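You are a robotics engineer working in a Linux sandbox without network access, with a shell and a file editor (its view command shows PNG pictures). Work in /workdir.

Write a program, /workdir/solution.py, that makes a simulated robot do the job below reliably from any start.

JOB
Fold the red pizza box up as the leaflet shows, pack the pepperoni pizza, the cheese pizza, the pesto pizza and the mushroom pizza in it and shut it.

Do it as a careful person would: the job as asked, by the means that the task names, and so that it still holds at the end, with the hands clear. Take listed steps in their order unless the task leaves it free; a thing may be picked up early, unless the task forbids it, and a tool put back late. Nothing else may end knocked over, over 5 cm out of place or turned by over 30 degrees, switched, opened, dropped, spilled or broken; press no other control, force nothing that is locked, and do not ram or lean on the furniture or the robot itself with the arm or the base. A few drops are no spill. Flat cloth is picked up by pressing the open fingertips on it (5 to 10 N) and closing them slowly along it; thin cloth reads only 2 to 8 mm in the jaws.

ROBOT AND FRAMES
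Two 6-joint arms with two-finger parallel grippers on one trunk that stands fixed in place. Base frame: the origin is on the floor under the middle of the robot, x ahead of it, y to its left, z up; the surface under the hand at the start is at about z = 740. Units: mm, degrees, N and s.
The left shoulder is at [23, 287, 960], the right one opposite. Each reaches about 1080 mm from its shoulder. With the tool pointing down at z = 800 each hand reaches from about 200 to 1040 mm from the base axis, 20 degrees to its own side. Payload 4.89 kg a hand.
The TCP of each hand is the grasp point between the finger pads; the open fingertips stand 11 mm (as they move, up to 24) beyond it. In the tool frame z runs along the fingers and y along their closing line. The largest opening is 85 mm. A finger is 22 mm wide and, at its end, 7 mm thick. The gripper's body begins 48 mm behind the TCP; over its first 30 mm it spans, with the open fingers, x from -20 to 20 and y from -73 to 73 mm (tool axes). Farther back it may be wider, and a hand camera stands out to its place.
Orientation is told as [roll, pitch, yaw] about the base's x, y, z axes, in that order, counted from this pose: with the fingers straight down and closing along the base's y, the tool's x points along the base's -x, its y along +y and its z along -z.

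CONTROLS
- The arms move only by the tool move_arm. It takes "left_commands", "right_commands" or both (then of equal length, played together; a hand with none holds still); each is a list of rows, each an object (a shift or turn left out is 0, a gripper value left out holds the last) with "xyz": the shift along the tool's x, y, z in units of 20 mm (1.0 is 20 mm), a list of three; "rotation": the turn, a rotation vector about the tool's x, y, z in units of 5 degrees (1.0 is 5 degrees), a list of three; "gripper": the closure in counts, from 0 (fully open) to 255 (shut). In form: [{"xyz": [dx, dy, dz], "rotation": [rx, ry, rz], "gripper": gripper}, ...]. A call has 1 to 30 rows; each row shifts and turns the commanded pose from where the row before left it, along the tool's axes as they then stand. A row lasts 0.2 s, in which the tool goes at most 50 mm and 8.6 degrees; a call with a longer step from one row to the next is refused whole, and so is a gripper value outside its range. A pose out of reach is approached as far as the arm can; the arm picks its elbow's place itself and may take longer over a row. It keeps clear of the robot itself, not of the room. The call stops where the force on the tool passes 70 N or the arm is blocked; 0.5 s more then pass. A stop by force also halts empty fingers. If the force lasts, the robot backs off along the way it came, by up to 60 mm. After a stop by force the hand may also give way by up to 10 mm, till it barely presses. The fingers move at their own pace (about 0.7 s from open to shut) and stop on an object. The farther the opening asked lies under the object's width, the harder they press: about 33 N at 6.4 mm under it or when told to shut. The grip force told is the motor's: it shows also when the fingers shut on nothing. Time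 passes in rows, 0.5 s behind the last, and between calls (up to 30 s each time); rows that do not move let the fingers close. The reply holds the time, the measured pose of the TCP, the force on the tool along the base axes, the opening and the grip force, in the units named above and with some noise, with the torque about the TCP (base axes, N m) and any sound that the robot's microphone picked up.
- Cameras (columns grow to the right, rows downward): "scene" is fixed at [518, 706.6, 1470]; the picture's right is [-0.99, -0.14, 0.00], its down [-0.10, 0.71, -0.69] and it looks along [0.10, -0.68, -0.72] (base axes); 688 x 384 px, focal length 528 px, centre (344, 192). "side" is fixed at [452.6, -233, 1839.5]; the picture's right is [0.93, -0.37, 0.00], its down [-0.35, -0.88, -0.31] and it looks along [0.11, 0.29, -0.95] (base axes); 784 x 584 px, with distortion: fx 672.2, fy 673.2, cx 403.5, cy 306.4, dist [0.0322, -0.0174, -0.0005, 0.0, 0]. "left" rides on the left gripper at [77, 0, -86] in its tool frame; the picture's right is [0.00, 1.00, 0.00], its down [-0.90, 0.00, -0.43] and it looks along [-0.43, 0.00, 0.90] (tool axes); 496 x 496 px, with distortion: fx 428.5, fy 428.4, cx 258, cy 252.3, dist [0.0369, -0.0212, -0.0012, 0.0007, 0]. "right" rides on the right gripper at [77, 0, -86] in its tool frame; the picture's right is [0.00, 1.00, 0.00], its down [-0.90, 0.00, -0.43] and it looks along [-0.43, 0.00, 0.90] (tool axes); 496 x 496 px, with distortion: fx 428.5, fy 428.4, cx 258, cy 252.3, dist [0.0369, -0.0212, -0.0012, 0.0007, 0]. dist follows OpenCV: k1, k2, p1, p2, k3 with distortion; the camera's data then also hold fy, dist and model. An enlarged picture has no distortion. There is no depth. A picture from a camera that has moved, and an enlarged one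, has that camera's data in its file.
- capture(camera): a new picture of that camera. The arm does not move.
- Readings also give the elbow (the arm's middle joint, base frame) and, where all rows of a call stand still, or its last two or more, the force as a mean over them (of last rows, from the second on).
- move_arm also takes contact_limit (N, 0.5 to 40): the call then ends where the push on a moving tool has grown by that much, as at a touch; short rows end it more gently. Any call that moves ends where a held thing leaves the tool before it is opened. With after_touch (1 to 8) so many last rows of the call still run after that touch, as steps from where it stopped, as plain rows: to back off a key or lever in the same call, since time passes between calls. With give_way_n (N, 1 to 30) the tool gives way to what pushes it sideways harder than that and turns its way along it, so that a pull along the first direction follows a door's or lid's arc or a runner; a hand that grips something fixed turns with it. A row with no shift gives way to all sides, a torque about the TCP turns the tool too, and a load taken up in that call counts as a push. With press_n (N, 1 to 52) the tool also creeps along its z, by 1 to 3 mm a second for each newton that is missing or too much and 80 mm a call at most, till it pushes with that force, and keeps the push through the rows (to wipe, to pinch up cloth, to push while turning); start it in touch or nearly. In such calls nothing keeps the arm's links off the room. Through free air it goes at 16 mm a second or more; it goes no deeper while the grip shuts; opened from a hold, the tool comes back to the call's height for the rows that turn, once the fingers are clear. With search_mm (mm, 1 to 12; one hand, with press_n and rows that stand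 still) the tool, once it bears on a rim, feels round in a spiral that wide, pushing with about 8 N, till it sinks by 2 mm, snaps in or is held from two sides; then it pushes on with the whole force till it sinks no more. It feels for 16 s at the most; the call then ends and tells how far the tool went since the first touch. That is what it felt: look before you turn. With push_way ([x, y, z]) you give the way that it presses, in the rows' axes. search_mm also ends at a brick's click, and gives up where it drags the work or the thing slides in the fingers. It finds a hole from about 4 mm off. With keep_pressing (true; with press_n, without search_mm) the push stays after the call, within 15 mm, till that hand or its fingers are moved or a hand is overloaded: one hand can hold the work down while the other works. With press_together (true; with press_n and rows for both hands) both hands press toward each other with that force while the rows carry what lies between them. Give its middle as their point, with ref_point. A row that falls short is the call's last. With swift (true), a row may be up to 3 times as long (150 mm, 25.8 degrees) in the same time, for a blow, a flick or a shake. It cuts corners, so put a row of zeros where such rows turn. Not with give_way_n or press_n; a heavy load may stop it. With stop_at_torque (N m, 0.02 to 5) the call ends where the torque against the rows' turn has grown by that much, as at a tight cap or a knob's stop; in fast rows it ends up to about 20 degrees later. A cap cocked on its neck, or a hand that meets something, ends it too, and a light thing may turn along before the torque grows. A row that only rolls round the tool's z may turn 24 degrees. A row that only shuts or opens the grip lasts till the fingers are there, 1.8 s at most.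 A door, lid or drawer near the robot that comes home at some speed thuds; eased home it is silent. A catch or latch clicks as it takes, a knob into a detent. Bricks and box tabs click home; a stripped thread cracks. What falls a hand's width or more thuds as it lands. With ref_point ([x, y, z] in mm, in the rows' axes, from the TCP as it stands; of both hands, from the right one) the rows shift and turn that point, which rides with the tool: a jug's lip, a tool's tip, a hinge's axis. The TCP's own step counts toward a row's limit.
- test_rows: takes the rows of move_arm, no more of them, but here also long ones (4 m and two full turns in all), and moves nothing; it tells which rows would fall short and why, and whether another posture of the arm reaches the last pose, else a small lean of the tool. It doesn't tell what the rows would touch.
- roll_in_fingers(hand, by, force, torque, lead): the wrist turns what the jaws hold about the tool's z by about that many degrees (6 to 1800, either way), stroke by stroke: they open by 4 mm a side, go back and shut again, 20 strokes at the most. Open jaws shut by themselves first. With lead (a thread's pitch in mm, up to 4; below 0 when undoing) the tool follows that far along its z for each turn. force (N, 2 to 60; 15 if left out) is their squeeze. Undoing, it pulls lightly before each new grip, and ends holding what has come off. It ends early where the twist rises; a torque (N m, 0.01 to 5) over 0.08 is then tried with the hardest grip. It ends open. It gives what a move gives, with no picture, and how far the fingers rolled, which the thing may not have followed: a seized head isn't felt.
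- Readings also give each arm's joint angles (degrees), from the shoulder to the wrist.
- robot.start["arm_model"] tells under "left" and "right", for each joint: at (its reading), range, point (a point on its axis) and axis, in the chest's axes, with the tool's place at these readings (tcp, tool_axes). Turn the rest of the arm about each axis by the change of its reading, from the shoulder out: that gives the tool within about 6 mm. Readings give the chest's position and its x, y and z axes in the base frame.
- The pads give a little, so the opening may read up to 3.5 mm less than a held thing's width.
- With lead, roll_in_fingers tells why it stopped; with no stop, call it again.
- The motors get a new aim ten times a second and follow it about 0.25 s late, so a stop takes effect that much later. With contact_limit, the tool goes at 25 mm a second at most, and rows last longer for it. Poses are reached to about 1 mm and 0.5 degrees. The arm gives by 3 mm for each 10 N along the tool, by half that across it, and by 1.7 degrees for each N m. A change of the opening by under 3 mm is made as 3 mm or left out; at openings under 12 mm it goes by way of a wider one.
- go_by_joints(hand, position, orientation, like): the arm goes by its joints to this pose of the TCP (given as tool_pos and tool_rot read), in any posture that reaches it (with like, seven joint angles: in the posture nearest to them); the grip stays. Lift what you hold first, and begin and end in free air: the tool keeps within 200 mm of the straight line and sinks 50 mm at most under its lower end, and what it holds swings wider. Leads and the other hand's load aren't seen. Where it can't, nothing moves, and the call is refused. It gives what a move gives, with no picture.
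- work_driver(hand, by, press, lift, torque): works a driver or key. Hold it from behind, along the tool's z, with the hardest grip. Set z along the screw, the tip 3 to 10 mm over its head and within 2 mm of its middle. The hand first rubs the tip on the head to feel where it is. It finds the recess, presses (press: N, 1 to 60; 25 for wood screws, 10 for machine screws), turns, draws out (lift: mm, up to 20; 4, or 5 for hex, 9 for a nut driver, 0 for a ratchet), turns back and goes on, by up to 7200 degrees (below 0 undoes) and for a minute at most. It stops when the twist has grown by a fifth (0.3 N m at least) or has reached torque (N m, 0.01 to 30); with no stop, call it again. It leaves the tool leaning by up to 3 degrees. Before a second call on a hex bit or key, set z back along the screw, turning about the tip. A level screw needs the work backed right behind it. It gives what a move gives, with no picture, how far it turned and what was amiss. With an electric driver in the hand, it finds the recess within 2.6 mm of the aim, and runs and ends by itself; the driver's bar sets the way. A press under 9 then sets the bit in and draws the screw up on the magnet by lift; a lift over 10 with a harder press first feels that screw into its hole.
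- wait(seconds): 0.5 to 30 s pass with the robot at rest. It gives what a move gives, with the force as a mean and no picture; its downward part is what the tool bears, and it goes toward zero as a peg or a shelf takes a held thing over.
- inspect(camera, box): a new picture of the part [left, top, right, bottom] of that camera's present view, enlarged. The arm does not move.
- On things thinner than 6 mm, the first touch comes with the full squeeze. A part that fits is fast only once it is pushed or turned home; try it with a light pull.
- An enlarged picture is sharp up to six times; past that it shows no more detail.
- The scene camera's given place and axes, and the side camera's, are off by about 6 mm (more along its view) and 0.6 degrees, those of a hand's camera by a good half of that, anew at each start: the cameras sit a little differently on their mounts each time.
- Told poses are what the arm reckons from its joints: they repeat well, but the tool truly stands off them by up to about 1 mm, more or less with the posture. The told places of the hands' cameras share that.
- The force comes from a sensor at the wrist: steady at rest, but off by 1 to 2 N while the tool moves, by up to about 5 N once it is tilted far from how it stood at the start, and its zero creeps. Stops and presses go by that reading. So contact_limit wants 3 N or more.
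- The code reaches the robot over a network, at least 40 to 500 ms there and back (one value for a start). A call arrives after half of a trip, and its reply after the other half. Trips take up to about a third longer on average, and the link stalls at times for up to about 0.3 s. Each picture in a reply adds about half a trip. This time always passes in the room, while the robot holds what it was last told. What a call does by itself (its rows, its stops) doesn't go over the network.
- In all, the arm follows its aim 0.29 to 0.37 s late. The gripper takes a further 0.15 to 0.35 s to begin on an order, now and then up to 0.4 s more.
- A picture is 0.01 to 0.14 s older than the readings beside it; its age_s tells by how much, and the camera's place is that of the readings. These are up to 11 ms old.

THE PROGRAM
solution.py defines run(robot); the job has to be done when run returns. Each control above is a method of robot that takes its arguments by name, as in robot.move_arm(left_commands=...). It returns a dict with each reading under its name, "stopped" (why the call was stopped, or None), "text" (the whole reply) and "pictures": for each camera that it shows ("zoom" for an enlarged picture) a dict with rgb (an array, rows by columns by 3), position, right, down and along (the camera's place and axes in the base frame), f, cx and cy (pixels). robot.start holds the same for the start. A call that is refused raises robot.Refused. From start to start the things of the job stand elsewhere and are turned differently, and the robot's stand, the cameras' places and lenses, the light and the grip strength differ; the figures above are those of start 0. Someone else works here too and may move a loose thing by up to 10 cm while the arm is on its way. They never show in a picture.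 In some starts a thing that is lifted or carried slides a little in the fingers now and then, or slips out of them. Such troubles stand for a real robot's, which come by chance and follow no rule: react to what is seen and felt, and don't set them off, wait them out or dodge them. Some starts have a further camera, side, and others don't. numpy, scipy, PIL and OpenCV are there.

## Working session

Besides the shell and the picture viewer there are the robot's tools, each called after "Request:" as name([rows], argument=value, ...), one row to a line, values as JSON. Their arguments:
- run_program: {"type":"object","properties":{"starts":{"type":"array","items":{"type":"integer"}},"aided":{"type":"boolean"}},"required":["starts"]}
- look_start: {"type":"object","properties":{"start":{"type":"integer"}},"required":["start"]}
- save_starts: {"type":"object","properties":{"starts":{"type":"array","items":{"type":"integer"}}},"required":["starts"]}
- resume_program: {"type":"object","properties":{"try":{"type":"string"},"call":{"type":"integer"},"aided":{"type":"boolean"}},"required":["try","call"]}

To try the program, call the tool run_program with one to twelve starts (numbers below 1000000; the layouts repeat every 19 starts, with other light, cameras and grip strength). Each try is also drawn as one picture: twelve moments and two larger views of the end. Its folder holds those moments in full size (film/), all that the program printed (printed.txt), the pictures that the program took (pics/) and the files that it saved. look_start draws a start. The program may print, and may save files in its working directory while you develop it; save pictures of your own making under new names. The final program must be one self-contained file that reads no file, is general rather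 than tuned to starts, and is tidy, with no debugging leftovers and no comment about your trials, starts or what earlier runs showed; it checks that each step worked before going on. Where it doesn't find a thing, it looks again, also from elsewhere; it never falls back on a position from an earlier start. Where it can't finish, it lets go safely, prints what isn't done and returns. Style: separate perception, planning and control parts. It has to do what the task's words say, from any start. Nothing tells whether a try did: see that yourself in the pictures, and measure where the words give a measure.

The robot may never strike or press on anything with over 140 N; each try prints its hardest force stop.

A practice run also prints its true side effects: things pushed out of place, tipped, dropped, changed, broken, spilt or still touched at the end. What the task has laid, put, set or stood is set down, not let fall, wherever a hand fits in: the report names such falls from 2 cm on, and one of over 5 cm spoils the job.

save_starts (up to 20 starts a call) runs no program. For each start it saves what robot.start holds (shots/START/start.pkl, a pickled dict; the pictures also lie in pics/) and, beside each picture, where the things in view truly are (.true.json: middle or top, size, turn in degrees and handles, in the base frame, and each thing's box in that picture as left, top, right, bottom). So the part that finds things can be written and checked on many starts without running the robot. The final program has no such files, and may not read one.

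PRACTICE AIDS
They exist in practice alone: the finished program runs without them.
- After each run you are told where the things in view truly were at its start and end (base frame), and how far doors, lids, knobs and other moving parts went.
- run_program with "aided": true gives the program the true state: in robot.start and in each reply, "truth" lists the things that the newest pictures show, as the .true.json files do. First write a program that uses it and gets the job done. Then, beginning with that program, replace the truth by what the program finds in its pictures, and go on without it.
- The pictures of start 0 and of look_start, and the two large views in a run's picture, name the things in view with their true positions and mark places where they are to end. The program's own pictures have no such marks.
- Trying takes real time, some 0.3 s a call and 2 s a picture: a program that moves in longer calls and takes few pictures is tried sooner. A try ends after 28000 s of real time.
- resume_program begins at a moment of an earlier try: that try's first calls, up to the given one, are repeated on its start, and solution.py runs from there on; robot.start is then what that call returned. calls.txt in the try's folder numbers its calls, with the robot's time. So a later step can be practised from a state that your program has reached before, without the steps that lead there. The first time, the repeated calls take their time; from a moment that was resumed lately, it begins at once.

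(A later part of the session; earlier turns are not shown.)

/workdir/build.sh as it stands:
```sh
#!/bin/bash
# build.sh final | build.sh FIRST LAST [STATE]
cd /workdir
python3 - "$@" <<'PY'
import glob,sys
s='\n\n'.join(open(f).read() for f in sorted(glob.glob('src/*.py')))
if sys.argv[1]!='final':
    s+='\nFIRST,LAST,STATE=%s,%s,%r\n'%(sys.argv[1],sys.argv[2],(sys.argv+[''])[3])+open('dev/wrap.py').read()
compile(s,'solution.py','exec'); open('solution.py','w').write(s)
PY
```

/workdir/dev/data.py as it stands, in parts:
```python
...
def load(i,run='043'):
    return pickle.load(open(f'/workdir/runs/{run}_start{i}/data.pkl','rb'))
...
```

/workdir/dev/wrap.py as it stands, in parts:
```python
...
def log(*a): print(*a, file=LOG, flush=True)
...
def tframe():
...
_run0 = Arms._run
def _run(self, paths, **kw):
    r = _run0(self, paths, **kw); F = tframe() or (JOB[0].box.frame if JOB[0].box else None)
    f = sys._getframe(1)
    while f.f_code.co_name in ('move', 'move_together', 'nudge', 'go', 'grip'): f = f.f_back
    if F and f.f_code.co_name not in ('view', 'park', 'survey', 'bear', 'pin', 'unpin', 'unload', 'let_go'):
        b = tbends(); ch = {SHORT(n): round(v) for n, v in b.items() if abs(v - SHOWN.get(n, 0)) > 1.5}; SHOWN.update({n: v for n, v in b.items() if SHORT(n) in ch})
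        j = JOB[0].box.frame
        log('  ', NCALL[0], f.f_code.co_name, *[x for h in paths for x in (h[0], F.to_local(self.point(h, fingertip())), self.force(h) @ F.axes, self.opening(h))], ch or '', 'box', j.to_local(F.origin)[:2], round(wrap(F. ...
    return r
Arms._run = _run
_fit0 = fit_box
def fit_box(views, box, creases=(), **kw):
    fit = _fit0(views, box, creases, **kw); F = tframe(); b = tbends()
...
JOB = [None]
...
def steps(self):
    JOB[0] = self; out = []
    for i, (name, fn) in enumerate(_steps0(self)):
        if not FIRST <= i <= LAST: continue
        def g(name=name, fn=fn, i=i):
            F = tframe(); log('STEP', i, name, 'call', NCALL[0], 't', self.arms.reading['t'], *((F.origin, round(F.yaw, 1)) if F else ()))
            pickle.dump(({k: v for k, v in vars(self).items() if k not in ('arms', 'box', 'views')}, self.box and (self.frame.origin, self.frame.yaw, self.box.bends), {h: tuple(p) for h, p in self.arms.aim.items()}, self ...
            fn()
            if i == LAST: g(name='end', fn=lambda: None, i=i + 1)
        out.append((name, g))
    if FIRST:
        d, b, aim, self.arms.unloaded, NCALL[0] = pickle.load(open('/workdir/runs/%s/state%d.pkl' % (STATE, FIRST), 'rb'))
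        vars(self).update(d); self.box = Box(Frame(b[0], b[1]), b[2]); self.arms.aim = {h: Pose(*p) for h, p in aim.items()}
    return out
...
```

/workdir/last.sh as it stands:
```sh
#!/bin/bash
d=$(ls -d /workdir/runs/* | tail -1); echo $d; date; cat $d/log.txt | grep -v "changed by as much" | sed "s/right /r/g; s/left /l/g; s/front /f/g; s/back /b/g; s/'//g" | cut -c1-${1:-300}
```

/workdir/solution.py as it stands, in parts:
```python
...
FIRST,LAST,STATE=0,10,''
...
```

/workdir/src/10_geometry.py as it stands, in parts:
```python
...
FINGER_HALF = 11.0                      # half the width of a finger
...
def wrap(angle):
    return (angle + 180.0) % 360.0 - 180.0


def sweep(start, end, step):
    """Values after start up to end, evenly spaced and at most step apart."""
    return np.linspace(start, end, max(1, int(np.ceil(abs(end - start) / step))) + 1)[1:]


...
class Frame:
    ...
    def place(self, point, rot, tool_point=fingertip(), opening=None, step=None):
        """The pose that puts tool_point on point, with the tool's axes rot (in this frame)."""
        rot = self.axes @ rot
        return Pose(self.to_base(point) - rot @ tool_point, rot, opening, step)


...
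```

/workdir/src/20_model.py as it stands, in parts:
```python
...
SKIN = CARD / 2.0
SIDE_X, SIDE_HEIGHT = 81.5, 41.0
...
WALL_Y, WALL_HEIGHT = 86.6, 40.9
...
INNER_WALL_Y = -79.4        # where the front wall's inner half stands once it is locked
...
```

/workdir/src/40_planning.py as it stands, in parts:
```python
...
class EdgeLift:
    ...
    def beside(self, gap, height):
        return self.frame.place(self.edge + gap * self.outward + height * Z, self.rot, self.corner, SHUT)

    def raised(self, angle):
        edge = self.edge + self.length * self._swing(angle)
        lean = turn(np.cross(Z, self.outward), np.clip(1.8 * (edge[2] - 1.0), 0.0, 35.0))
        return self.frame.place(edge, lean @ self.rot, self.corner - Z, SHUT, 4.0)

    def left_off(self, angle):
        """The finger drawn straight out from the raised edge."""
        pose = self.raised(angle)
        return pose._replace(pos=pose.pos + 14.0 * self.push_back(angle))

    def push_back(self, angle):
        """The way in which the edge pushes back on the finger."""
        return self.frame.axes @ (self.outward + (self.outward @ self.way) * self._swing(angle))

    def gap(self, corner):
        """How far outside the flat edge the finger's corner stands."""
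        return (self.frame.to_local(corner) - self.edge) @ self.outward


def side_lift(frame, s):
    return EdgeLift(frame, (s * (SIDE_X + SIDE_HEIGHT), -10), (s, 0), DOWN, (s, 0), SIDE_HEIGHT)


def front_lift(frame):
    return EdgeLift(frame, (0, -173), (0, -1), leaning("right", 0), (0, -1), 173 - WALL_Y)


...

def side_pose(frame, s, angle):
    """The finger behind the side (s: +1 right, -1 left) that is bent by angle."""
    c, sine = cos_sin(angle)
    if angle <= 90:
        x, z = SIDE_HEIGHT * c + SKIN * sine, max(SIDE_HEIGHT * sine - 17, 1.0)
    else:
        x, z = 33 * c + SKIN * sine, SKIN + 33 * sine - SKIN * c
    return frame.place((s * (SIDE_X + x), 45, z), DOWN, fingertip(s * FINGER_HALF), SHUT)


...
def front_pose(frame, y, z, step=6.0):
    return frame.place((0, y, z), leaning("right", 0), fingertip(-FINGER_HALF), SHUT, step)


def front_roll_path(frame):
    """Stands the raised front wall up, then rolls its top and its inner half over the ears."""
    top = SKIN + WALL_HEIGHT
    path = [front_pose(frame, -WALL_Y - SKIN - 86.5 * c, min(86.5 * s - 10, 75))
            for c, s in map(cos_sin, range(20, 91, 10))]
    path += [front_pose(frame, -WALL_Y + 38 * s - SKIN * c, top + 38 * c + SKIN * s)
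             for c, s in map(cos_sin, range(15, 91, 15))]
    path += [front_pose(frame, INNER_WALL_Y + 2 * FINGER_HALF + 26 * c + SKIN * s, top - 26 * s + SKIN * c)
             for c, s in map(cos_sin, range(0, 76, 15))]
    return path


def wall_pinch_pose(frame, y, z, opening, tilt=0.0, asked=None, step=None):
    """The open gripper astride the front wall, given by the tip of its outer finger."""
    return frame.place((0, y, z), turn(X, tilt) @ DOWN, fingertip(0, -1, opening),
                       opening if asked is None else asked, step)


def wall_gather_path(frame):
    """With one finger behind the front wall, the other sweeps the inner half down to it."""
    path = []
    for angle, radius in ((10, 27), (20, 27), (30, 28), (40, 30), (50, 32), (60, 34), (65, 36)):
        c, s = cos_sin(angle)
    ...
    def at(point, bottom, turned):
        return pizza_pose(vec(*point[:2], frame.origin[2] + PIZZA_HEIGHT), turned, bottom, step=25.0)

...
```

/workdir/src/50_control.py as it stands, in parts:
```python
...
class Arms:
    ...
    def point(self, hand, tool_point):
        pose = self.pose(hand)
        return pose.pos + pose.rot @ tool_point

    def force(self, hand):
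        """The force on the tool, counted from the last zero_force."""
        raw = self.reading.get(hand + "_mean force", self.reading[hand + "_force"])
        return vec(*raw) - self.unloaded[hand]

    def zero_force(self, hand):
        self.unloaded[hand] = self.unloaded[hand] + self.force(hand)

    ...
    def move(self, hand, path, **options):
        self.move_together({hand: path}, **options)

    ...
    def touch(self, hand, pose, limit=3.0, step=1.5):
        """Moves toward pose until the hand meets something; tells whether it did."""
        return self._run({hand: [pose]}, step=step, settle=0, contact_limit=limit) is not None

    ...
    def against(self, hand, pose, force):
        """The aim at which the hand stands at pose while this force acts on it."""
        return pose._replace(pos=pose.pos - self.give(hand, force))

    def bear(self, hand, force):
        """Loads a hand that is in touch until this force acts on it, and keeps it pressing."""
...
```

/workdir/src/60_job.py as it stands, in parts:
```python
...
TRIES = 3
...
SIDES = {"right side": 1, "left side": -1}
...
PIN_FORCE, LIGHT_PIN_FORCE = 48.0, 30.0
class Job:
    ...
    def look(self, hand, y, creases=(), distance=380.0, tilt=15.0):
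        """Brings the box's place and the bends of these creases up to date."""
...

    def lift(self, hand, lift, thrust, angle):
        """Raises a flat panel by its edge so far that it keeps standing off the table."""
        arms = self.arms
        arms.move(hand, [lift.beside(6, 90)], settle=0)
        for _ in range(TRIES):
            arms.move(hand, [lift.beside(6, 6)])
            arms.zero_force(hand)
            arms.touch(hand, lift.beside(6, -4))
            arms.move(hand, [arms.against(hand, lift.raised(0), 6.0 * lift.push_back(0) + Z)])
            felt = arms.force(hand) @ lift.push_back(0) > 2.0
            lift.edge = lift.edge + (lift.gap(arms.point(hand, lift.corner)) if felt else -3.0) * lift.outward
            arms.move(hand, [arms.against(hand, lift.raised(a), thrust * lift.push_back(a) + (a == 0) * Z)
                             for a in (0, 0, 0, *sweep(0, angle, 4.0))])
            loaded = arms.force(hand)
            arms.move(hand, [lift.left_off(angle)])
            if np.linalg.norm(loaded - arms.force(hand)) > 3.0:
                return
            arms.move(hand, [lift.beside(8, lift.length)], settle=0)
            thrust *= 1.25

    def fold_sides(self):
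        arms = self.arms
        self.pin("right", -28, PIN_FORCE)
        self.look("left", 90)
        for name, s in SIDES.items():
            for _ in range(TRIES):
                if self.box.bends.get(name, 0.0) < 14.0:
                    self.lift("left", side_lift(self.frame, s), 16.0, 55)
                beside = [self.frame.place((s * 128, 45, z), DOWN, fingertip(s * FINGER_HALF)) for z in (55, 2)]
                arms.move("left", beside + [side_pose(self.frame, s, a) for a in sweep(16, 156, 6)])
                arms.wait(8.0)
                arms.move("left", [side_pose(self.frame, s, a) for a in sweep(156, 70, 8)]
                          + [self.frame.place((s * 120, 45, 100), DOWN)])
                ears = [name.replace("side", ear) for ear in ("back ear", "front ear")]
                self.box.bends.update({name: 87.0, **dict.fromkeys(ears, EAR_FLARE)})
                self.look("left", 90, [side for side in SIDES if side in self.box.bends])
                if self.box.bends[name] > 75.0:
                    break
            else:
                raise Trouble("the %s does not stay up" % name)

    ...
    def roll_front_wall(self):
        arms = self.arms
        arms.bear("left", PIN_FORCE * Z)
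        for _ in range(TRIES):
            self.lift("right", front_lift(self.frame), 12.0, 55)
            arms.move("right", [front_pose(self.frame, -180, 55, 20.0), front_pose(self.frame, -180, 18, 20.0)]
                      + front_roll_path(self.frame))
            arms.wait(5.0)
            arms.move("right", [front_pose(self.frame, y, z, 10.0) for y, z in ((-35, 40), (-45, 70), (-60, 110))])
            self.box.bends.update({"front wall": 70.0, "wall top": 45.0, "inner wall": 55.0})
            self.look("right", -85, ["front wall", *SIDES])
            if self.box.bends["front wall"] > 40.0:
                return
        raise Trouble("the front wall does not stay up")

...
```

```bash
cd /workdir && python3 - <<'E'
def sub(f,a,b,n=1):
    s=open(f).read(); assert s.count(a)>=1,(f,a); s=s.replace(a,b) if n==0 else s.replace(a,b,n); open(f,'w').write(s)
sub('dev/wrap.py','''    r = _run0(self, paths, **kw); F = tframe() or (JOB[0].box.frame if JOB[0].box else None)
    f = sys._getframe(1)
    while f.f_code.co_name in ('move', 'move_together', 'nudge', 'go', 'grip'): f = f.f_back
''','''    f = sys._getframe(1)
    while f.f_code.co_name in ('move', 'move_together', 'nudge', 'go', 'grip', '_run'): f = f.f_back
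    if f.f_code.co_name in FINE.split(',') and len(paths) == 1 and len(list(paths.values())[0]) > 1:
        (h, P), = paths.items()
        for p in P:
            r = _run(self, {h: [p]}, **kw)
            if r: break
        return r
    r = _run0(self, paths, **kw); F = tframe() or (JOB[0].box.frame if JOB[0].box else None)
''')
sub('build.sh',"""'\\nFIRST,LAST,STATE=%s,%s,%r\\n'%(sys.argv[1],sys.argv[2],(sys.argv+[''])[3])""","""'\\nFIRST,LAST,STATE,FINE=%s,%s,%r,%r\\n'%(sys.argv[1],sys.argv[2],(sys.argv+[''])[3],(sys.argv+['',''])[4])""")
s=open('src/60_job.py').read()
a=s.index('    def lift(self'); b=s.index('    def fold_sides')
s=s[:a]+'''    def lift(self, hand, lift, thrust, angle):
        """Raises a flat panel by its edge; returns the load that the finger bore at the end."""
        arms = self.arms
        arms.move(hand, [lift.beside(6, 90), lift.beside(6, 6)])
        arms.zero_force(hand)
        arms.touch(hand, lift.beside(6, -4))
        arms.move(hand, [arms.against(hand, lift.raised(0), 6.0 * lift.push_back(0) + Z)])
        felt = arms.force(hand) @ lift.push_back(0) > 2.0
        lift.edge = lift.edge + (lift.gap(arms.point(hand, lift.corner)) if felt else -3.0) * lift.outward
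        arms.move(hand, [arms.against(hand, lift.raised(a), thrust * lift.push_back(a) + (a == 0) * Z)
                         for a in (0, 0, 0, *sweep(0, angle, 4.0))])
        loaded = arms.force(hand)
        arms.move(hand, [lift.left_off(angle)])
        return np.linalg.norm(loaded - arms.force(hand))

'''+s[b:]
s=s.replace('''            for _ in range(TRIES):
                if self.box.bends.get(name, 0.0) < 14.0:
                    self.lift("left", side_lift(self.frame, s), 16.0, 55)
''','''            for attempt in range(TRIES + 1):
                flat = self.box.bends.get(name, 0.0) < 14.0
                if flat and self.lift("left", side_lift(self.frame, s), 16.0 + 3.0 * attempt, 55) < 3.5:
                    self.look("left", 90, [side for side in SIDES if side in self.box.bends or side == name])
                    continue
''')
open('src/60_job.py','w').write(s)
E
./build.sh 4 4 049_start0 roll_front_wall,lift
```

```text
(no output)
```

Request:
resume_program(try="049_start0", call=121, aided=true)

```text
start 0: the program ran to its end; ended at 479 s after 61 calls; force stops 0; side effects: none; picture: runs/050_start0/film.png
truly, at the start (base frame, mm): red pizza box middle [496.0, 100.0, 741.0], turned -105.0 degrees; pepperoni pizza middle [626.0, -300.0, 753.0], turned 74.0 degrees; red pizza box inside top [498.0, 99.0, 743.0], turned -105.0 degrees; cheese pizza middle [650.0, -216.0, 753.0], turned 114.0 degrees; pesto pizza middle [541.0, -276.0, 753.0], turned 154.0 degrees; mushroom pizza middle [566.0, -191.0, 753.0], turned -166.0 degrees; red pizza box left back ear middle [626.0, 170.0, 741.0], turned to 0.0 degrees (shut 90.0, open 0.0); red pizza box back wall middle [600.0, 72.0, 741.0], turned to -0.0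 degrees (shut 90.0, open 0.0); red pizza box left lid wing middle [725.0, 133.0, 741.0], turned to 0.0 degrees (shut 90.0, open 0.0); red pizza box lid middle [698.0, 45.0, 741.0], turned to 0.0 degrees (shut 90.0, open 0.0); red pizza box left side middle [523.0, 198.0, 741.0], turned to 0.0 degrees (shut 90.0, open 0.0); red pizza box right back ear middle [572.0, -27.0, 741.0], turned to 0.0 degrees (shut 90.0, open 0.0); red pizza box right lid wing middle [676.0, -45.0, 741.0], turned to 0.0 degrees (shut 90.0, open 0.0); red pizza box lid flap middle [792.0, 19.0, 741.0], turned to 0.0 degrees (shut 90.0, open 0.0); red pizza box right side middle [469.0, 1.0, 741.0], turned to 0.0 degrees (shut 90.0, open 0.0); pizza project tray middle [596.0, -246.0, 748.0], turned 74.0 degrees
truly, at the end (base frame, mm): red pizza box middle [542.0, 91.0, 741.0], turned -1.0 degrees; pepperoni pizza middle [626.0, -300.0, 753.0], turned 74.0 degrees; red pizza box inside top [542.0, 93.0, 743.0], turned -1.0 degrees; cheese pizza middle [650.0, -216.0, 753.0], turned 114.0 degrees; pesto pizza middle [541.0, -276.0, 753.0], turned 154.0 degrees; mushroom pizza middle [566.0, -191.0, 753.0], turned -166.0 degrees; red pizza box inner wall middle [541.0, -2.0, 793.0], turned to 38.7 degrees (shut 90.0, open 0.0); red pizza box wall top middle [540.0, -19.0, 778.0], turned to 50.9 degrees (shut 90.0, open 0.0); red pizza box left front ear middle [484.0, 8.0, 763.0], turned to 87.7 degrees (shut 90.0, open 0.0); red pizza box front wall middle [541.0, -8.0, 758.0], turned to 53.0 degrees (shut 90.0, open 0.0); red pizza box right front ear middle [598.0, 6.0, 764.0], turned to 87.6 degrees (shut 90.0, open 0.0); red pizza box left side middle [459.0, 92.0, 762.0], turned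 to 87.0 degrees (shut 90.0, open 0.0); red pizza box right side middle [625.0, 90.0, 762.0], turned to 86.4 degrees (shut 90.0, open 0.0); red pizza box left back ear middle [484.0, 175.0, 763.0], turned to 91.0 degrees (shut 90.0, open 0.0); red pizza box right back ear middle [602.0, 174.0, 763.0], turned to 87.7 degrees (shut 90.0, open 0.0); red pizza box back wall middle [543.0, 198.0, 742.0], turned to 0.1 degrees (shut 90.0, open 0.0)
truly, parts that move: red pizza box left back ear turns from 90 (shut) to 0 (open) degrees: 0 at the start, -27.9 to 153.5 on the way, 91 at the end; red pizza box back wall turns from 90 (shut) to 0 (open) degrees: -0 at the start, -0 to 0.4 on the way, 0.1 at the end; red pizza box left lid wing turns from 90 (shut) to 0 (open) degrees: 0 at the start, 0 to 0 on the way, -0 at the end; red pizza box lid turns from 90 (shut) to 0 (open) degrees: 0 at the start, -0.3 to 0 on the way, -0.2 at the end; red pizza box left side turns from 90 (shut) to 0 (open) degrees: 0 at the start, 0 to 146.2 on the way, 87 at the end; red pizza box right back ear turns from 90 (shut) to 0 (open) degrees: 0 at the start, -25.9 to 148 on the way, 87.7 at the end; red pizza box right lid wing turns from 90 (shut) to 0 (open) degrees: 0 at the start, 0 to 0 on the way, -0 at the end; red pizza box lid flap turns from 90 (shut) to 0 (open) degrees: 0 at the start, 0 to 0 on the way, 0 at the end
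The box is folded, packed and shut.
```

```bash
cd /workdir && ./last.sh 200 | sed 's/roll_front_wall/roll/; s/ box .*//'
```

```text
/workdir/runs/050_start0
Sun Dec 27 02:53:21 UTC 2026
STEP 4 rolling the fwall call 121 t 354.2 [542.8  91.2 740. ] -0.7
   126 lift r [   0.9 -189.4   88.8] [-0.2 -1.1  0.2] 0.0 {lbe: 91, rbe: 88, ls: 84, rs: 83, lfe: 89, rfe: 90}
   127 lift r [   0.5 -189.4    5.3] [-0.  -1.7 -0.3] 0.0 
   128 touch r [   0.6 -189.7   -0.1] [-2.   0.2  2.8] 0.0 
   129 lift r [   0.7 -184.4    0.1] [ -1.5 -10.5   4.8] 0.0 
   130 lift r [   0.7 -184.3    0.2] [ -1.4 -11.6   2.8] 0.0 
   131 lift r [   0.7 -184.2    0.2] [ -1.3 -11.5   2.7] 0.0 
   132 lift r [   0.7 -184.2    0.2] [ -1.3 -11.3   2.7] 0.0 
   133 lift r [   0.9 -184.1    3.6] [ -0.4 -11.4   0.4] 0.0 {fw: 3}
   134 lift r [   0.8 -182.8    7.3] [ -0.4 -12.1   0.6] 0.0 {wt: 4, iw: 3}
   135 lift r [   1.  -179.7   10.6] [-0.8 -8.1  1.4] 0.0 {fw: 6, wt: 6, iw: 6}
   136 lift r [   0.8 -177.4   15.9] [ 0.5 -7.5  1.1] 0.0 {fw: 8, wt: 9, iw: 8}
   137 lift r [   0.9 -175.8   20.3] [-0.1 -6.9  0.9] 0.0 {fw: 10}
   138 lift r [   0.9 -173.6   25.6] [-0.4 -5.9  1. ] 0.0 {fw: 12, wt: 12, iw: 10}
   139 lift r [   0.9 -171.5   30. ] [-0.3 -4.7  0.6] 0.0 {fw: 15}
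   140 lift r [   0.6 -168.4   35.3] [-0.3 -4.2  0.8] 0.0 {fw: 18, wt: 14, iw: 12}
   141 lift r [   1.  -165.3   40. ] [-0.  -4.9  1.3] 0.0 {fw: 21}
   142 lift r [   0.5 -161.5   44.9] [-1.1 -5.5  3.1] 0.0 {fw: 26}
   143 lift r [   0.4 -156.9   47.4] [-0.4 -0.3 -0.7] 0.0 {fw: 33, wt: 10, iw: 9}
   144 lift r [   0.4 -152.8   51.5] [-0.8 -0.1 -0.5] 0.0 {fw: 37}
   145 lift r [   0.3 -148.6   54.9] [-0.2 -0.3 -0.4] 0.0 {fw: 42}
   146 lift r [   0.4 -143.7   58.6] [ 0.1 -1.  -0.4] 0.0 {fw: 46, wt: 9}
   147 lift r [   1.8 -152.8   75.2] [ 0.1  1.6 -0.2] 0.0 {fw: 20, wt: 0, iw: 0}
   148 roll r [   1.3 -189.9   55.2] [-0.7  0.3 -0.1] 0.0 
   149 roll r [   1.4 -189.8   17.9] [-0.2  0.5  0.5] 0.0 
   150 roll r [   1.5 -179.5   19. ] [-0.4  0.5  0.7] 0.0 
   151 roll r [   1.4 -173.4   33.4] [-0.5 -0.4  0.2] 0.0 {fw: 29}
   152 roll r [   1.8 -164.8   45.7] [-1.4 -2.8 -0.1] 0.0 {fw: 37, wt: 4, iw: 3}
   153 roll r [   1.5 -154.1   56.1] [ 0.2 -2.3  0.3] 0.0 {fw: 45, wt: 6, iw: 5}
   154 roll r [   1.5 -141.4   65. ] [-0.6 -1.8 -0.1] 0.0 {fw: 54}
   155 roll r [   1.8 -128.1   71.2] [-0.7 -1.6  0.4] 0.0 {fw: 64}
   156 roll r [   1.2 -112.9   75. ] [-0.5 -1.3  0.7] 0.0 {fw: 75}
   157 roll r [  1.7 -98.2  74.8] [-0.1 -1.5  0.7] 0.0 {fw: 86}
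   158 roll r [  1.5 -88.4  79.2] [-0.8 -3.1 -0.8] 0.0 {lfe: 92, fw: 91, wt: 9, iw: 7}
   159 roll r [  1.4 -79.7  76.6] [-1.4 -3.6  0.5] 0.0 {lfe: 112, rfe: 108, fw: 92, wt: 15, iw: 12}
   160 roll r [  1.6 -71.2  71.1] [ 0.  -3.1  3.2] 0.0 {wt: 30}
   161 roll r [  1.6 -64.9  63.9] [-0.3 -2.7  3.6] 0.0 {wt: 45}
   162 roll r [  1.6 -60.4  54.8] [-0.9 -1.5  2.5] 0.0 {wt: 60}
   163 roll r [  1.9 -58.9  47.3] [-1.2 -1.8  8.3] 0.0 {lfe: 110, wt: 65, iw: 21}
   164 roll r [  1.9 -41.7  46.5] [ 0.1 -2.1  5. ] 0.0 {rs: 84, wt: 67}
   165 roll r [  1.9 -41.9  43.8] [-2.2 -1.4 14.9] 0.0 {lfe: 108, iw: 27}
   166 roll r [  1.8 -43.5  39.2] [-3.4 -2.7 19.6] 0.0 {ls: 86, rs: 86, lfe: 106, rfe: 105, wt: 55, iw: 52}
   167 roll r [  1.7 -47.   27. ] [-0.8  1.2  4. ] 0.0 {ls: 88, rs: 88, lfe: 93, rfe: 94, fw: 91, wt: 77, iw: 54}
   168 roll r [  2.  -51.6  23.1] [-0.5  2.4  4.6] 0.0 {lfe: 89, rfe: 89, fw: 87, wt: 87}
   169 roll r [  1.7 -57.   18.7] [0.6 5.3 1.5] 0.0 {iw: 69}
   171 roll r [  1.2 -44.6  40.1] [-0.7  0.3  0.9] 0.0 {fw: 74, wt: 68, iw: 49}
   172 roll r [  1.9 -54.9  70.4] [-0.8  0.8 -0.3] 0.0 {lfe: 88, rfe: 88, fw: 53, wt: 51, iw: 39}
   173 roll r [  2.  -70.  109.9] [-0.5  0.3  0.3] 0.0 
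 FIT look err [0.7 3.4] -0.1 {fw: (48.6, 53.1), rs: (91.8, 86.4), ls: (90.5, 87.0)} sp [ 0.3  0.6  0.1  1.1  0.5 15. ] [150] 
 FIT look err [0.5 2.6] -0.1 {fw: (50.2, 53.1), rs: (91.2, 86.4), ls: (90.6, 87.0)} sp [0.2 0.5 0.1 0.8 0.4 1. ] [143, 155] 
STEP 5 end call 177 t 464.4 [542.8  91.8 740. ] -0.7
```

```bash
cd /workdir && python3 - <<'E'
def sub(f,a,b,n=1):
    s=open(f).read(); assert s.count(a)>=1,(f,a); s=s.replace(a,b) if n==0 else s.replace(a,b,n); open(f,'w').write(s)
s=open('src/40_planning.py').read()
a=s.index('def front_roll_path'); b=s.index('def wall_pinch_pose')
s=s[:a]+'''def front_roll_path(frame):
    """Stands the raised front wall up, then rolls its top and its inner half over the ears.

    Breaking the top's crease pushes the ears in, so the wall is let back once to free them.
    """
    top = SKIN + WALL_HEIGHT

    def stand(angles):
        return [front_pose(frame, -WALL_Y - SKIN - 86.5 * c, min(86.5 * s - 10, 75))
                for c, s in map(cos_sin, angles)]

    def tip_over(angles):
        return [front_pose(frame, -WALL_Y + 38 * s - SKIN * c, top + 38 * c + SKIN * s, 4.0)
                for c, s in map(cos_sin, angles)]

    hang = [front_pose(frame, INNER_WALL_Y + 2 * FINGER_HALF + 26 * c + SKIN * s, top - 26 * s + SKIN * c, 2.0)
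            for c, s in map(cos_sin, range(0, 76, 15))]
    return (stand(range(20, 91, 10)) + tip_over((15, 30, 45, 60, 75, 45, 15)) + stand((90, 80, 80, 80, 90))
            + tip_over(range(15, 91, 15)) + hang)


'''+s[b:]
open('src/40_planning.py','w').write(s)
sub('src/60_job.py','''        arms.bear("left", PIN_FORCE * Z)
        for _ in range(TRIES):
            self.lift("right", front_lift(self.frame), 12.0, 55)
''','''        for s in SIDES.values():
            arms.move("right", [side_pose(self.frame, s, a, -45, up) for a, up in
                                ((60, 80), (60, 0), (80, 0), (93, 0), (93, 0), (93, 0), (60, 0), (60, 80))])
        arms.bear("left", PIN_FORCE * Z)
        for _ in range(TRIES):
            self.lift("right", front_lift(self.frame), 12.0, 55)
''')
sub('src/40_planning.py','def side_pose(frame, s, angle):','def side_pose(frame, s, angle, y=45.0, up=0.0):')
sub('src/40_planning.py','frame.place((s * (SIDE_X + x), 45, z)','frame.place((s * (SIDE_X + x), y, z + up)')
E
./build.sh 4 5 049_start0 roll_front_wall
```

```text
(no output)
```

Request:
resume_program(try="049_start0", call=121, aided=true)

```text
start 0: the program ran to its end; ended at 557 s after 92 calls; force stops 0; side effects: none; picture: runs/051_start0/film.png
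truly, at the start (base frame, mm): red pizza box middle [496.0, 100.0, 741.0], turned -105.0 degrees; pepperoni pizza middle [626.0, -300.0, 753.0], turned 74.0 degrees; red pizza box inside top [498.0, 99.0, 743.0], turned -105.0 degrees; cheese pizza middle [650.0, -216.0, 753.0], turned 114.0 degrees; pesto pizza middle [541.0, -276.0, 753.0], turned 154.0 degrees; mushroom pizza middle [566.0, -191.0, 753.0], turned -166.0 degrees; red pizza box left back ear middle [626.0, 170.0, 741.0], turned to 0.0 degrees (shut 90.0, open 0.0); red pizza box back wall middle [600.0, 72.0, 741.0], turned to -0.0 degrees (shut 90.0, open 0.0); red pizza box left lid wing middle [725.0, 133.0, 741.0], turned to 0.0 degrees (shut 90.0, open 0.0); red pizza box lid middle [698.0, 45.0, 741.0], turned to 0.0 degrees (shut 90.0, open 0.0); red pizza box left side middle [523.0, 198.0, 741.0], turned to 0.0 degrees (shut 90.0, open 0.0); red pizza box right back ear middle [572.0, -27.0, 741.0], turned to 0.0 degrees (shut 90.0, open 0.0); red pizza box right lid wing middle [676.0, -45.0, 741.0], turned to 0.0 degrees (shut 90.0, open 0.0); red pizza box lid flap middle [792.0, 19.0, 741.0], turned to 0.0 degrees (shut 90.0, open 0.0); red pizza box right side middle [469.0, 1.0, 741.0], turned to 0.0 degrees (shut 90.0, open 0.0); pizza project tray middle [596.0, -246.0, 748.0], turned 74.0 degrees
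truly, at the end (base frame, mm): red pizza box middle [543.0, 92.0, 741.0], turned -1.0 degrees; pepperoni pizza middle [626.0, -300.0, 753.0], turned 74.0 degrees; red pizza box inside top [543.0, 94.0, 743.0], turned -1.0 degrees; cheese pizza middle [650.0, -216.0, 753.0], turned 114.0 degrees; pesto pizza middle [541.0, -276.0, 753.0], turned 154.0 degrees; mushroom pizza middle [566.0, -191.0, 753.0], turned -166.0 degrees; red pizza box wall top middle [542.0, 8.0, 782.0], turned to 93.3 degrees (shut 90.0, open 0.0); red pizza box front wall middle [542.0, 5.0, 762.0], turned to 89.3 degrees (shut 90.0, open 0.0); red pizza box inner wall middle [542.0, 12.0, 762.0], turned to 85.7 degrees (shut 90.0, open 0.0); red pizza box right front ear middle [598.0, 8.0, 762.0], turned to 89.5 degrees (shut 90.0, open 0.0); red pizza box left front ear middle [486.0, 9.0, 762.0], turned to 89.5 degrees (shut 90.0, open 0.0); red pizza box right side middle [624.0, 91.0, 762.0], turned to 89.5 degrees (shut 90.0, open 0.0); red pizza box left side middle [461.0, 93.0, 762.0], turned to 89.5 degrees (shut 90.0, open 0.0); red pizza box left back ear middle [485.0, 175.0, 762.0], turned to 91.0 degrees (shut 90.0, open 0.0); red pizza box right back ear middle [602.0, 175.0, 762.0], turned to 87.7 degrees (shut 90.0, open 0.0); red pizza box back wall middle [544.0, 199.0, 742.0], turned to 0.1 degrees (shut 90.0, open 0.0)
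truly, parts that move: red pizza box left back ear turns from 90 (shut) to 0 (open) degrees: 0 at the start, 0 to 91.1 on the way, 91 at the end; red pizza box back wall turns from 90 (shut) to 0 (open) degrees: -0 at the start, -0 to 0.4 on the way, 0.1 at the end; red pizza box left lid wing turns from 90 (shut) to 0 (open) degrees: 0 at the start, 0 to 0 on the way, 0 at the end; red pizza box lid turns from 90 (shut) to 0 (open) degrees: 0 at the start, -0.3 to 0 on the way, -0.3 at the end; red pizza box left side turns from 90 (shut) to 0 (open) degrees: 0 at the start, 0 to 92.2 on the way, 89.5 at the end; red pizza box right back ear turns from 90 (shut) to 0 (open) degrees: 0 at the start, 0 to 87.8 on the way, 87.7 at the end; red pizza box right lid wing turns from 90 (shut) to 0 (open) degrees: 0 at the start, 0 to 0 on the way, 0 at the end; red pizza box lid flap turns from 90 (shut) to 0 (open) degrees: 0 at the start, 0 to 0 on the way, 0 at the end
The box is folded, packed and shut.
```

```bash
cd /workdir && ./last.sh 200 | sed 's/roll_front_wall/roll/; s/ box .*//' | head -100
```

```text
/workdir/runs/051_start0
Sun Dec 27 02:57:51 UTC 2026
STEP 4 rolling the fwall call 121 t 354.2 [542.8  91.2 740. ] -0.7
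   122 roll r [115.9 -45.4  97.6] [ 0.1 -1.5 -0.3] 0.0 {lbe: 91, rbe: 88, ls: 84, rs: 83, lfe: 89, rfe: 90}
   123 roll r [115.3 -45.5  17.5] [-0.2 -1.6  0. ] 0.0 
   124 roll r [102.7 -45.1  23. ] [-0.7 -1.2  0.4] 0.0 
   125 roll r [ 94.1 -45.4  33.2] [-0.1 -1.3 -0.6] 0.0 {rs: 90}
   126 roll r [ 94.1 -45.4  33.2] [-0.  -1.1 -0.5] 0.0 
   127 roll r [ 94.1 -45.4  33.2] [-0.1 -1.2 -0.5] 0.0 
   128 roll r [115.7 -45.6  17.7] [-0.6 -1.5 -0. ] 0.0 {rs: 86}
   129 roll r [115.7 -45.2  97.5] [-1.  -1.3 -0. ] 0.0 
   130 roll r [-112.   -43.7   98. ] [-0.9 -1.8 -0. ] 0.0 
   131 roll r [-112.4  -43.7   17.8] [-0.3 -1.4 -0.2] 0.0 
   132 roll r [-99.1 -44.2  22.7] [-0.8 -1.8 -0.4] 0.0 
   133 roll r [-92.7 -43.9  33.1] [-5.2 -2.  -0.8] 0.0 {ls: 92}
   134 roll r [-92.6 -43.9  33.1] [-6.1 -2.2 -0.2] 0.0 
   135 roll r [-93.  -43.9  33.1] [-5.9 -2.3 -0.3] 0.0 
   136 roll r [-112.3  -43.9   18.1] [-0.4 -1.2 -0.1] 0.0 {ls: 87}
   137 roll r [-112.8  -43.9   98. ] [-0.7 -1.4 -0. ] 0.0 
   142 lift r [   0.8 -189.6    5. ] [ 0.1 -1.  -0. ] 0.0 
   143 touch r [   1.3 -189.6    0.1] [-0.2  0.3  0.9] 0.0 
   144 lift r [   0.4 -184.3    0.1] [ -0.1 -11.6   4.9] 0.0 
   146 lift r [  -0.  -143.5   57.7] [-0.1 -0.8 -1. ] 0.0 {fw: 44, wt: 13, iw: 8}
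   147 lift r [   0.4 -153.    74.9] [-0.9  0.9 -0.7] 0.0 {fw: 19, wt: 4, iw: 0}
   148 roll r [   0.3 -189.8   55.2] [-0.4 -0.6  0.3] 0.0 
   149 roll r [   0.5 -189.8   18. ] [-0.1 -0.7  0.4] 0.0 
   150 roll r [   0.6 -179.2   19.4] [-0.7 -1.2 -0.1] 0.0 
   151 roll r [   0.8 -173.3   33.5] [-0.4 -1.9 -0.1] 0.0 {fw: 27}
   152 roll r [   0.9 -164.2   45.6] [-1.3 -2.6  0.7] 0.0 {fw: 35, wt: 8, iw: 3}
   153 roll r [   1.  -153.5   56. ] [-2.  -2.8 -0.4] 0.0 {fw: 43, wt: 10, iw: 5}
   154 roll r [   0.5 -141.2   64.9] [ 0.  -2.4 -0.8] 0.0 {fw: 52}
   155 roll r [   1.  -127.8   70.9] [-1.1 -2.9  0.1] 0.0 {fw: 62}
   156 roll r [   0.9 -112.6   74.6] [-0.4 -1.9  0.1] 0.0 {fw: 72}
   157 roll r [  0.8 -98.1  74.6] [-0.8 -2.3  0.3] 0.0 {fw: 84}
   158 roll r [  0.3 -88.3  78.9] [-0.1 -3.2 -0.6] 0.0 {fw: 91}
   159 roll r [  1.2 -79.3  75.9] [-1.6 -4.6  0.9] 0.0 {lfe: 92, wt: 20, iw: 12}
   160 roll r [  1.2 -71.3  70.7] [ 0.1 -4.7  1.4] 0.0 {rfe: 92, wt: 34}
   161 roll r [  1.2 -64.3  63. ] [-0.7 -3.5  2.1] 0.0 {wt: 49}
   162 roll r [  2.  -60.1  54.4] [-1.8 -2.7  2.8] 0.0 {wt: 63}
   163 roll r [  0.6 -70.4  69.4] [-0.7 -1.6 -0.4] 0.0 {lfe: 90, rfe: 90, wt: 44, iw: 5}
   164 roll r [  1.2 -87.6  79.1] [-0.7 -0.5  0.7] 0.0 {fw: 77, wt: 39}
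   165 roll r [  1.  -97.8  74.5] [-0.5 -1.2  0.5] 0.0 {fw: 72, iw: 3}
   166 roll r [   1.  -112.6   74.7] [-0.4 -0.  -0.1] 0.0 {fw: 63, wt: 34}
   167 roll r [   1.  -112.5   74.6] [-0.1 -0.2  0.2] 0.0 
   168 roll r [   1.  -112.5   74.6] [-0.1 -0.1  0.1] 0.0 
   169 roll r [  0.9 -97.8  74.6] [ 0.1 -1.3  0.8] 0.0 {fw: 74}
   170 roll r [  1.1 -87.4  78.8] [-0.5 -2.  -0.5] 0.0 {fw: 80}
   171 roll r [  0.9 -78.7  75.5] [-0.5 -1.8  1.1] 0.0 {fw: 84, wt: 41}
   172 roll r [  1.  -70.2  70. ] [-0.1 -1.7  1.8] 0.0 {fw: 88, wt: 46, iw: 5}
   173 roll r [  0.9 -63.8  62.2] [-0.8 -1.5  2.4] 0.0 {rfe: 92, fw: 91, wt: 55, iw: 8}
   174 roll r [  1.  -60.2  54. ] [-2.  -1.9  3.7] 0.0 {wt: 66, iw: 10}
   175 roll r [  1.3 -58.3  44.9] [-2.1 -2.1  4.7] 0.0 {rs: 88, wt: 79}
   176 roll r [  1.5 -41.5  44. ] [ 0.2 -2.1  3.3] 0.0 {ls: 89, wt: 82, iw: 8}
   177 roll r [  1.1 -41.8  37.4] [ 1.  -1.9  3.6] 0.0 {wt: 92, iw: 10}
   178 roll r [  1.3 -43.1  32.3] [-0.7  2.2  5. ] 0.0 {rs: 90, wt: 98, iw: 14}
   179 roll r [  1.3 -46.3  25.9] [-0.1  3.5  5.4] 0.0 {iw: 28}
   180 roll r [  1.4 -51.3  21. ] [-0.9  4.5  2.5] 0.0 {rfe: 90, iw: 44}
   181 roll r [  1.5 -57.6  17.6] [0.5 5.4 1.1] 0.0 {fw: 89, iw: 59}
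   183 roll r [  0.7 -44.5  39.3] [-0.8 -0.7  1. ] 0.0 {rs: 88, fw: 75, wt: 75, iw: 40}
   184 roll r [  1.3 -54.3  68.7] [-0.3 -0.7 -0.2] 0.0 {ls: 87, rs: 86, lfe: 88, rfe: 88, fw: 52, wt: 57, iw: 33}
   185 roll r [  0.7 -69.2 109.4] [-0.5 -0.5  0.3] 0.0 
 FIT look err [0.7 3.2] -0.1 {fw: (49.5, 52.5), rs: (91.2, 86.4), ls: (90.5, 87.0)} sp [ 0.3  0.6  0.1  1.1  0.4 15. ] [162] 
 FIT look err [0.5 2.2] -0.1 {fw: (51.0, 52.5), rs: (90.7, 86.4), ls: (90.5, 87.0)} sp [ 0.2  0.4  0.1  0.8  0.4 15. ] [162, 151] 
STEP 5 locking the fwall call 189 t 497.4 [542.8  91.2 740. ] -0.7
   194 lock_front_wall r [  0.5 -87.1  35.2] [ 0.2  0.9 -0.4] 70.3 
   195 lock_front_wall r [  1.  -51.1  39.3] [-0.1 -3.5 -0.1] 70.8 {lfe: 91, rfe: 92, fw: 90}
   196 lock_front_wall r [  0.5 -70.1  39.7] [ 0.7 -1.7 -0.8] 38.1 {lfe: 90, rfe: 90, fw: 89}
   # stopped in row 9 (rhand): the held thing lthe tool; the commanded pose is now the measured one
   197 lock_front_wall r [  0.8 -75.2  11.3] [-0.5 -4.7  7.7] 25.5 {ls: 90, rs: 90, lfe: 92, rfe: 92, fw: 90, wt: 96, iw: 55}
   198 lock_front_wall r [  0.6 -75.    9.2] [ 0.3 -4.6  6.2] 26.0 
   199 lock_front_wall r [  0.5 -77.7   9.3] [-0.3 -3.4  2.2] 21.3 {lfe: 90, rfe: 90, fw: 89, wt: 90, iw: 70}
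   200 lock_front_wall r [  0.5 -79.1  10. ] [ 0.8 -2.8  1.1] 18.5 {ls: 88, rs: 88, wt: 82, iw: 83}
   201 lock_front_wall r [  0.5 -83.5  10.8] [ 0.8 -4.2 -0. ] 9.2 {fw: 90, wt: 72, iw: 108}
   202 lock_front_wall r [  0.5 -83.6  10.8] [ 2.5 -4.2 -1.9] 9.2 
   203 lock_front_wall r [  0.5 -83.5  10.8] [ 0.8 -5.4  4.6] 9.2 
   204 lock_front_wall r [  0.1 -83.7  11.1] [-0.2  0.7  0.3] 30.5 {wt: 76, iw: 103}
   205 lock_front_wall r [  0.5 -81.3  99.3] [-0.4 -1.1  0.1] 30.5 
   206 press_wall_top r [ -0.2 -80.4  50.4] [-0.4  0.  -0.1] 0.0 
   # heard: click, click
   207 press_wall_top r [ -0.4 -79.5  42.8] [-2.6  0.4 32.4] 0.0 {wt: 92, iw: 86}
   208 press_wall_top r [ -0.3 -79.9  69.9] [-1.1 -0.4  0.2] 0.0 
STEP 6 end call 208 t 542.4 [543.2  92.4 740. ] -0.5
```

```bash
cd /workdir && head -3 runs/051_start0/calls.txt; tail -8 runs/051_start0/calls.txt; python3 - <<'E'
def sub(f,a,b,n=1):
    s=open(f).read(); assert s.count(a)>=1,(f,a); s=s.replace(a,b) if n==0 else s.replace(a,b,n); open(f,'w').write(s)
sub('src/60_job.py','''{"front wall": 70.0, "wall top": 45.0, "inner wall": 55.0}''','''{"front wall": 52.0, "wall top": 56.0, "inner wall": 34.0}''')
sub('dev/wrap.py',"d, b, aim, self.arms.unloaded, NCALL[0] = pickle.load(open('/workdir/runs/%s/state%d.pkl' % (STATE, FIRST), 'rb'))","d, b, aim, self.arms.unloaded, n = pickle.load(open('/workdir/runs/%s/state%d.pkl' % (STATE, FIRST), 'rb')); NCALL[0] += n")
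E
cat > at.sh <<'E'
#!/bin/bash
# at.sh RUN : step -> call number
grep STEP runs/$1/log.txt | while read l; do t=$(echo "$l" | sed 's/.* t \([0-9.]*\).*/\1/'); echo "$(echo $l | cut -c1-30) -> $(awk -v t=$t '$2+0<=t+0.35{n=$1" "$4} END{print n}' runs/$1/calls.txt)"; done
E
chmod +x at.sh; ./at.sh 051_start0
```

```text
1 2.9 s move_arm
2 3.2 s capture
3 3.7 s capture
206 537.5 s move_arm
207 540.2 s move_arm
208 542.4 s move_arm
209 544.7 s move_arm
210 547.5 s move_arm
211 551.7 s move_arm
212 553.2 s move_arm
213 556.8 s move_arm
STEP 4 rolling the front wall  -> 121 capture
STEP 5 locking the front wall  -> 189 capture
STEP 6 end call 208 t 542.4 [5 -> 208 move_arm
```

```bash
cd /workdir && ./build.sh 6 10 051_start0
```

```text
(no output)
```

Request:
resume_program(try="051_start0", call=208, aided=true)

```text
start 0: the program ran to its end; ended at 1131 s after 236 calls; force stops 0; side effects: none; picture: runs/052_start0/film.png
truly, at the start (base frame, mm): red pizza box middle [496.0, 100.0, 741.0], turned -105.0 degrees; pepperoni pizza middle [626.0, -300.0, 753.0], turned 74.0 degrees; red pizza box inside top [498.0, 99.0, 743.0], turned -105.0 degrees; cheese pizza middle [650.0, -216.0, 753.0], turned 114.0 degrees; pesto pizza middle [541.0, -276.0, 753.0], turned 154.0 degrees; mushroom pizza middle [566.0, -191.0, 753.0], turned -166.0 degrees; red pizza box left back ear middle [626.0, 170.0, 741.0], turned to 0.0 degrees (shut 90.0, open 0.0); red pizza box back wall middle [600.0, 72.0, 741.0], turned to -0.0 degrees (shut 90.0, open 0.0); red pizza box left lid wing middle [725.0, 133.0, 741.0], turned to 0.0 degrees (shut 90.0, open 0.0); red pizza box lid middle [698.0, 45.0, 741.0], turned to 0.0 degrees (shut 90.0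, open 0.0); red pizza box left side middle [523.0, 198.0, 741.0], turned to 0.0 degrees (shut 90.0, open 0.0); red pizza box right back ear middle [572.0, -27.0, 741.0], turned to 0.0 degrees (shut 90.0, open 0.0); red pizza box right lid wing middle [676.0, -45.0, 741.0], turned to 0.0 degrees (shut 90.0, open 0.0); red pizza box lid flap middle [792.0, 19.0, 741.0], turned to 0.0 degrees (shut 90.0, open 0.0); red pizza box right side middle [469.0, 1.0, 741.0], turned to 0.0 degrees (shut 90.0, open 0.0); pizza project tray middle [596.0, -246.0, 748.0], turned 74.0 degrees
truly, at the end (base frame, mm): red pizza box middle [542.0, 89.0, 741.0], turned -1.0 degrees; pepperoni pizza middle [573.0, 122.0, 751.0], turned 73.0 degrees; red pizza box inside top [542.0, 90.0, 743.0], turned -1.0 degrees; cheese pizza middle [510.0, 123.0, 751.0], turned 125.0 degrees; pesto pizza middle [571.0, 59.0, 751.0], turned 163.0 degrees; red pizza box left lid wing middle [465.0, 95.0, 764.0], turned to 91.8 degrees (shut 90.0, open 0.0); red pizza box left side middle [460.0, 90.0, 762.0], turned to 89.5 degrees (shut 90.0, open 0.0); red pizza box lid middle [542.0, 96.0, 779.0], turned to 95.2 degrees (shut 90.0, open 0.0); red pizza box left back ear middle [484.0, 173.0, 762.0], turned to 89.3 degrees (shut 90.0, open 0.0); red pizza box left front ear middle [485.0, 6.0, 762.0], turned to 89.5 degrees (shut 90.0, open 0.0); red pizza box wall top middle [541.0, 5.0, 782.0], turned to 92.8 degrees (shut 90.0, open 0.0); red pizza box back wall middle [543.0, 176.0, 762.0], turned to 87.1 degrees (shut 90.0, open 0.0); red pizza box inner wall middle [541.0, 9.0, 762.0], turned to 86.2 degrees (shut 90.0, open 0.0); red pizza box lid flap middle [541.0, 14.0, 760.0], turned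 to 84.3 degrees (shut 90.0, open 0.0); red pizza box front wall middle [541.0, 2.0, 762.0], turned to 89.3 degrees (shut 90.0, open 0.0); red pizza box right lid wing middle [618.0, 93.0, 764.0], turned to 93.3 degrees (shut 90.0, open 0.0)
truly, parts that move: red pizza box left back ear turns from 90 (shut) to 0 (open) degrees: 0 at the start, 0 to 91.1 on the way, 89.3 at the end; red pizza box back wall turns from 90 (shut) to 0 (open) degrees: -0 at the start, -0 to 90.6 on the way, 87.1 at the end; red pizza box left lid wing turns from 90 (shut) to 0 (open) degrees: 0 at the start, -0.1 to 157.2 on the way, 91.8 at the end; red pizza box lid turns from 90 (shut) to 0 (open) degrees: 0 at the start, -2.9 to 95.2 on the way, 95.2 at the end; red pizza box left side turns from 90 (shut) to 0 (open) degrees: 0 at the start, 0 to 92.2 on the way, 89.5 at the end; red pizza box right back ear turns from 90 (shut) to 0 (open) degrees: 0 at the start, 0 to 90.1 on the way, 89.3 at the end; red pizza box right lid wing turns from 90 (shut) to 0 (open) degrees: 0 at the start, 0 to 157.4 on the way, 93.3 at the end; red pizza box lid flap turns from 90 (shut) to 0 (open) degrees: 0 at the start, -0.2 to 107.3 on the way, 84.3 at the end
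The box is folded, packed and shut.
```

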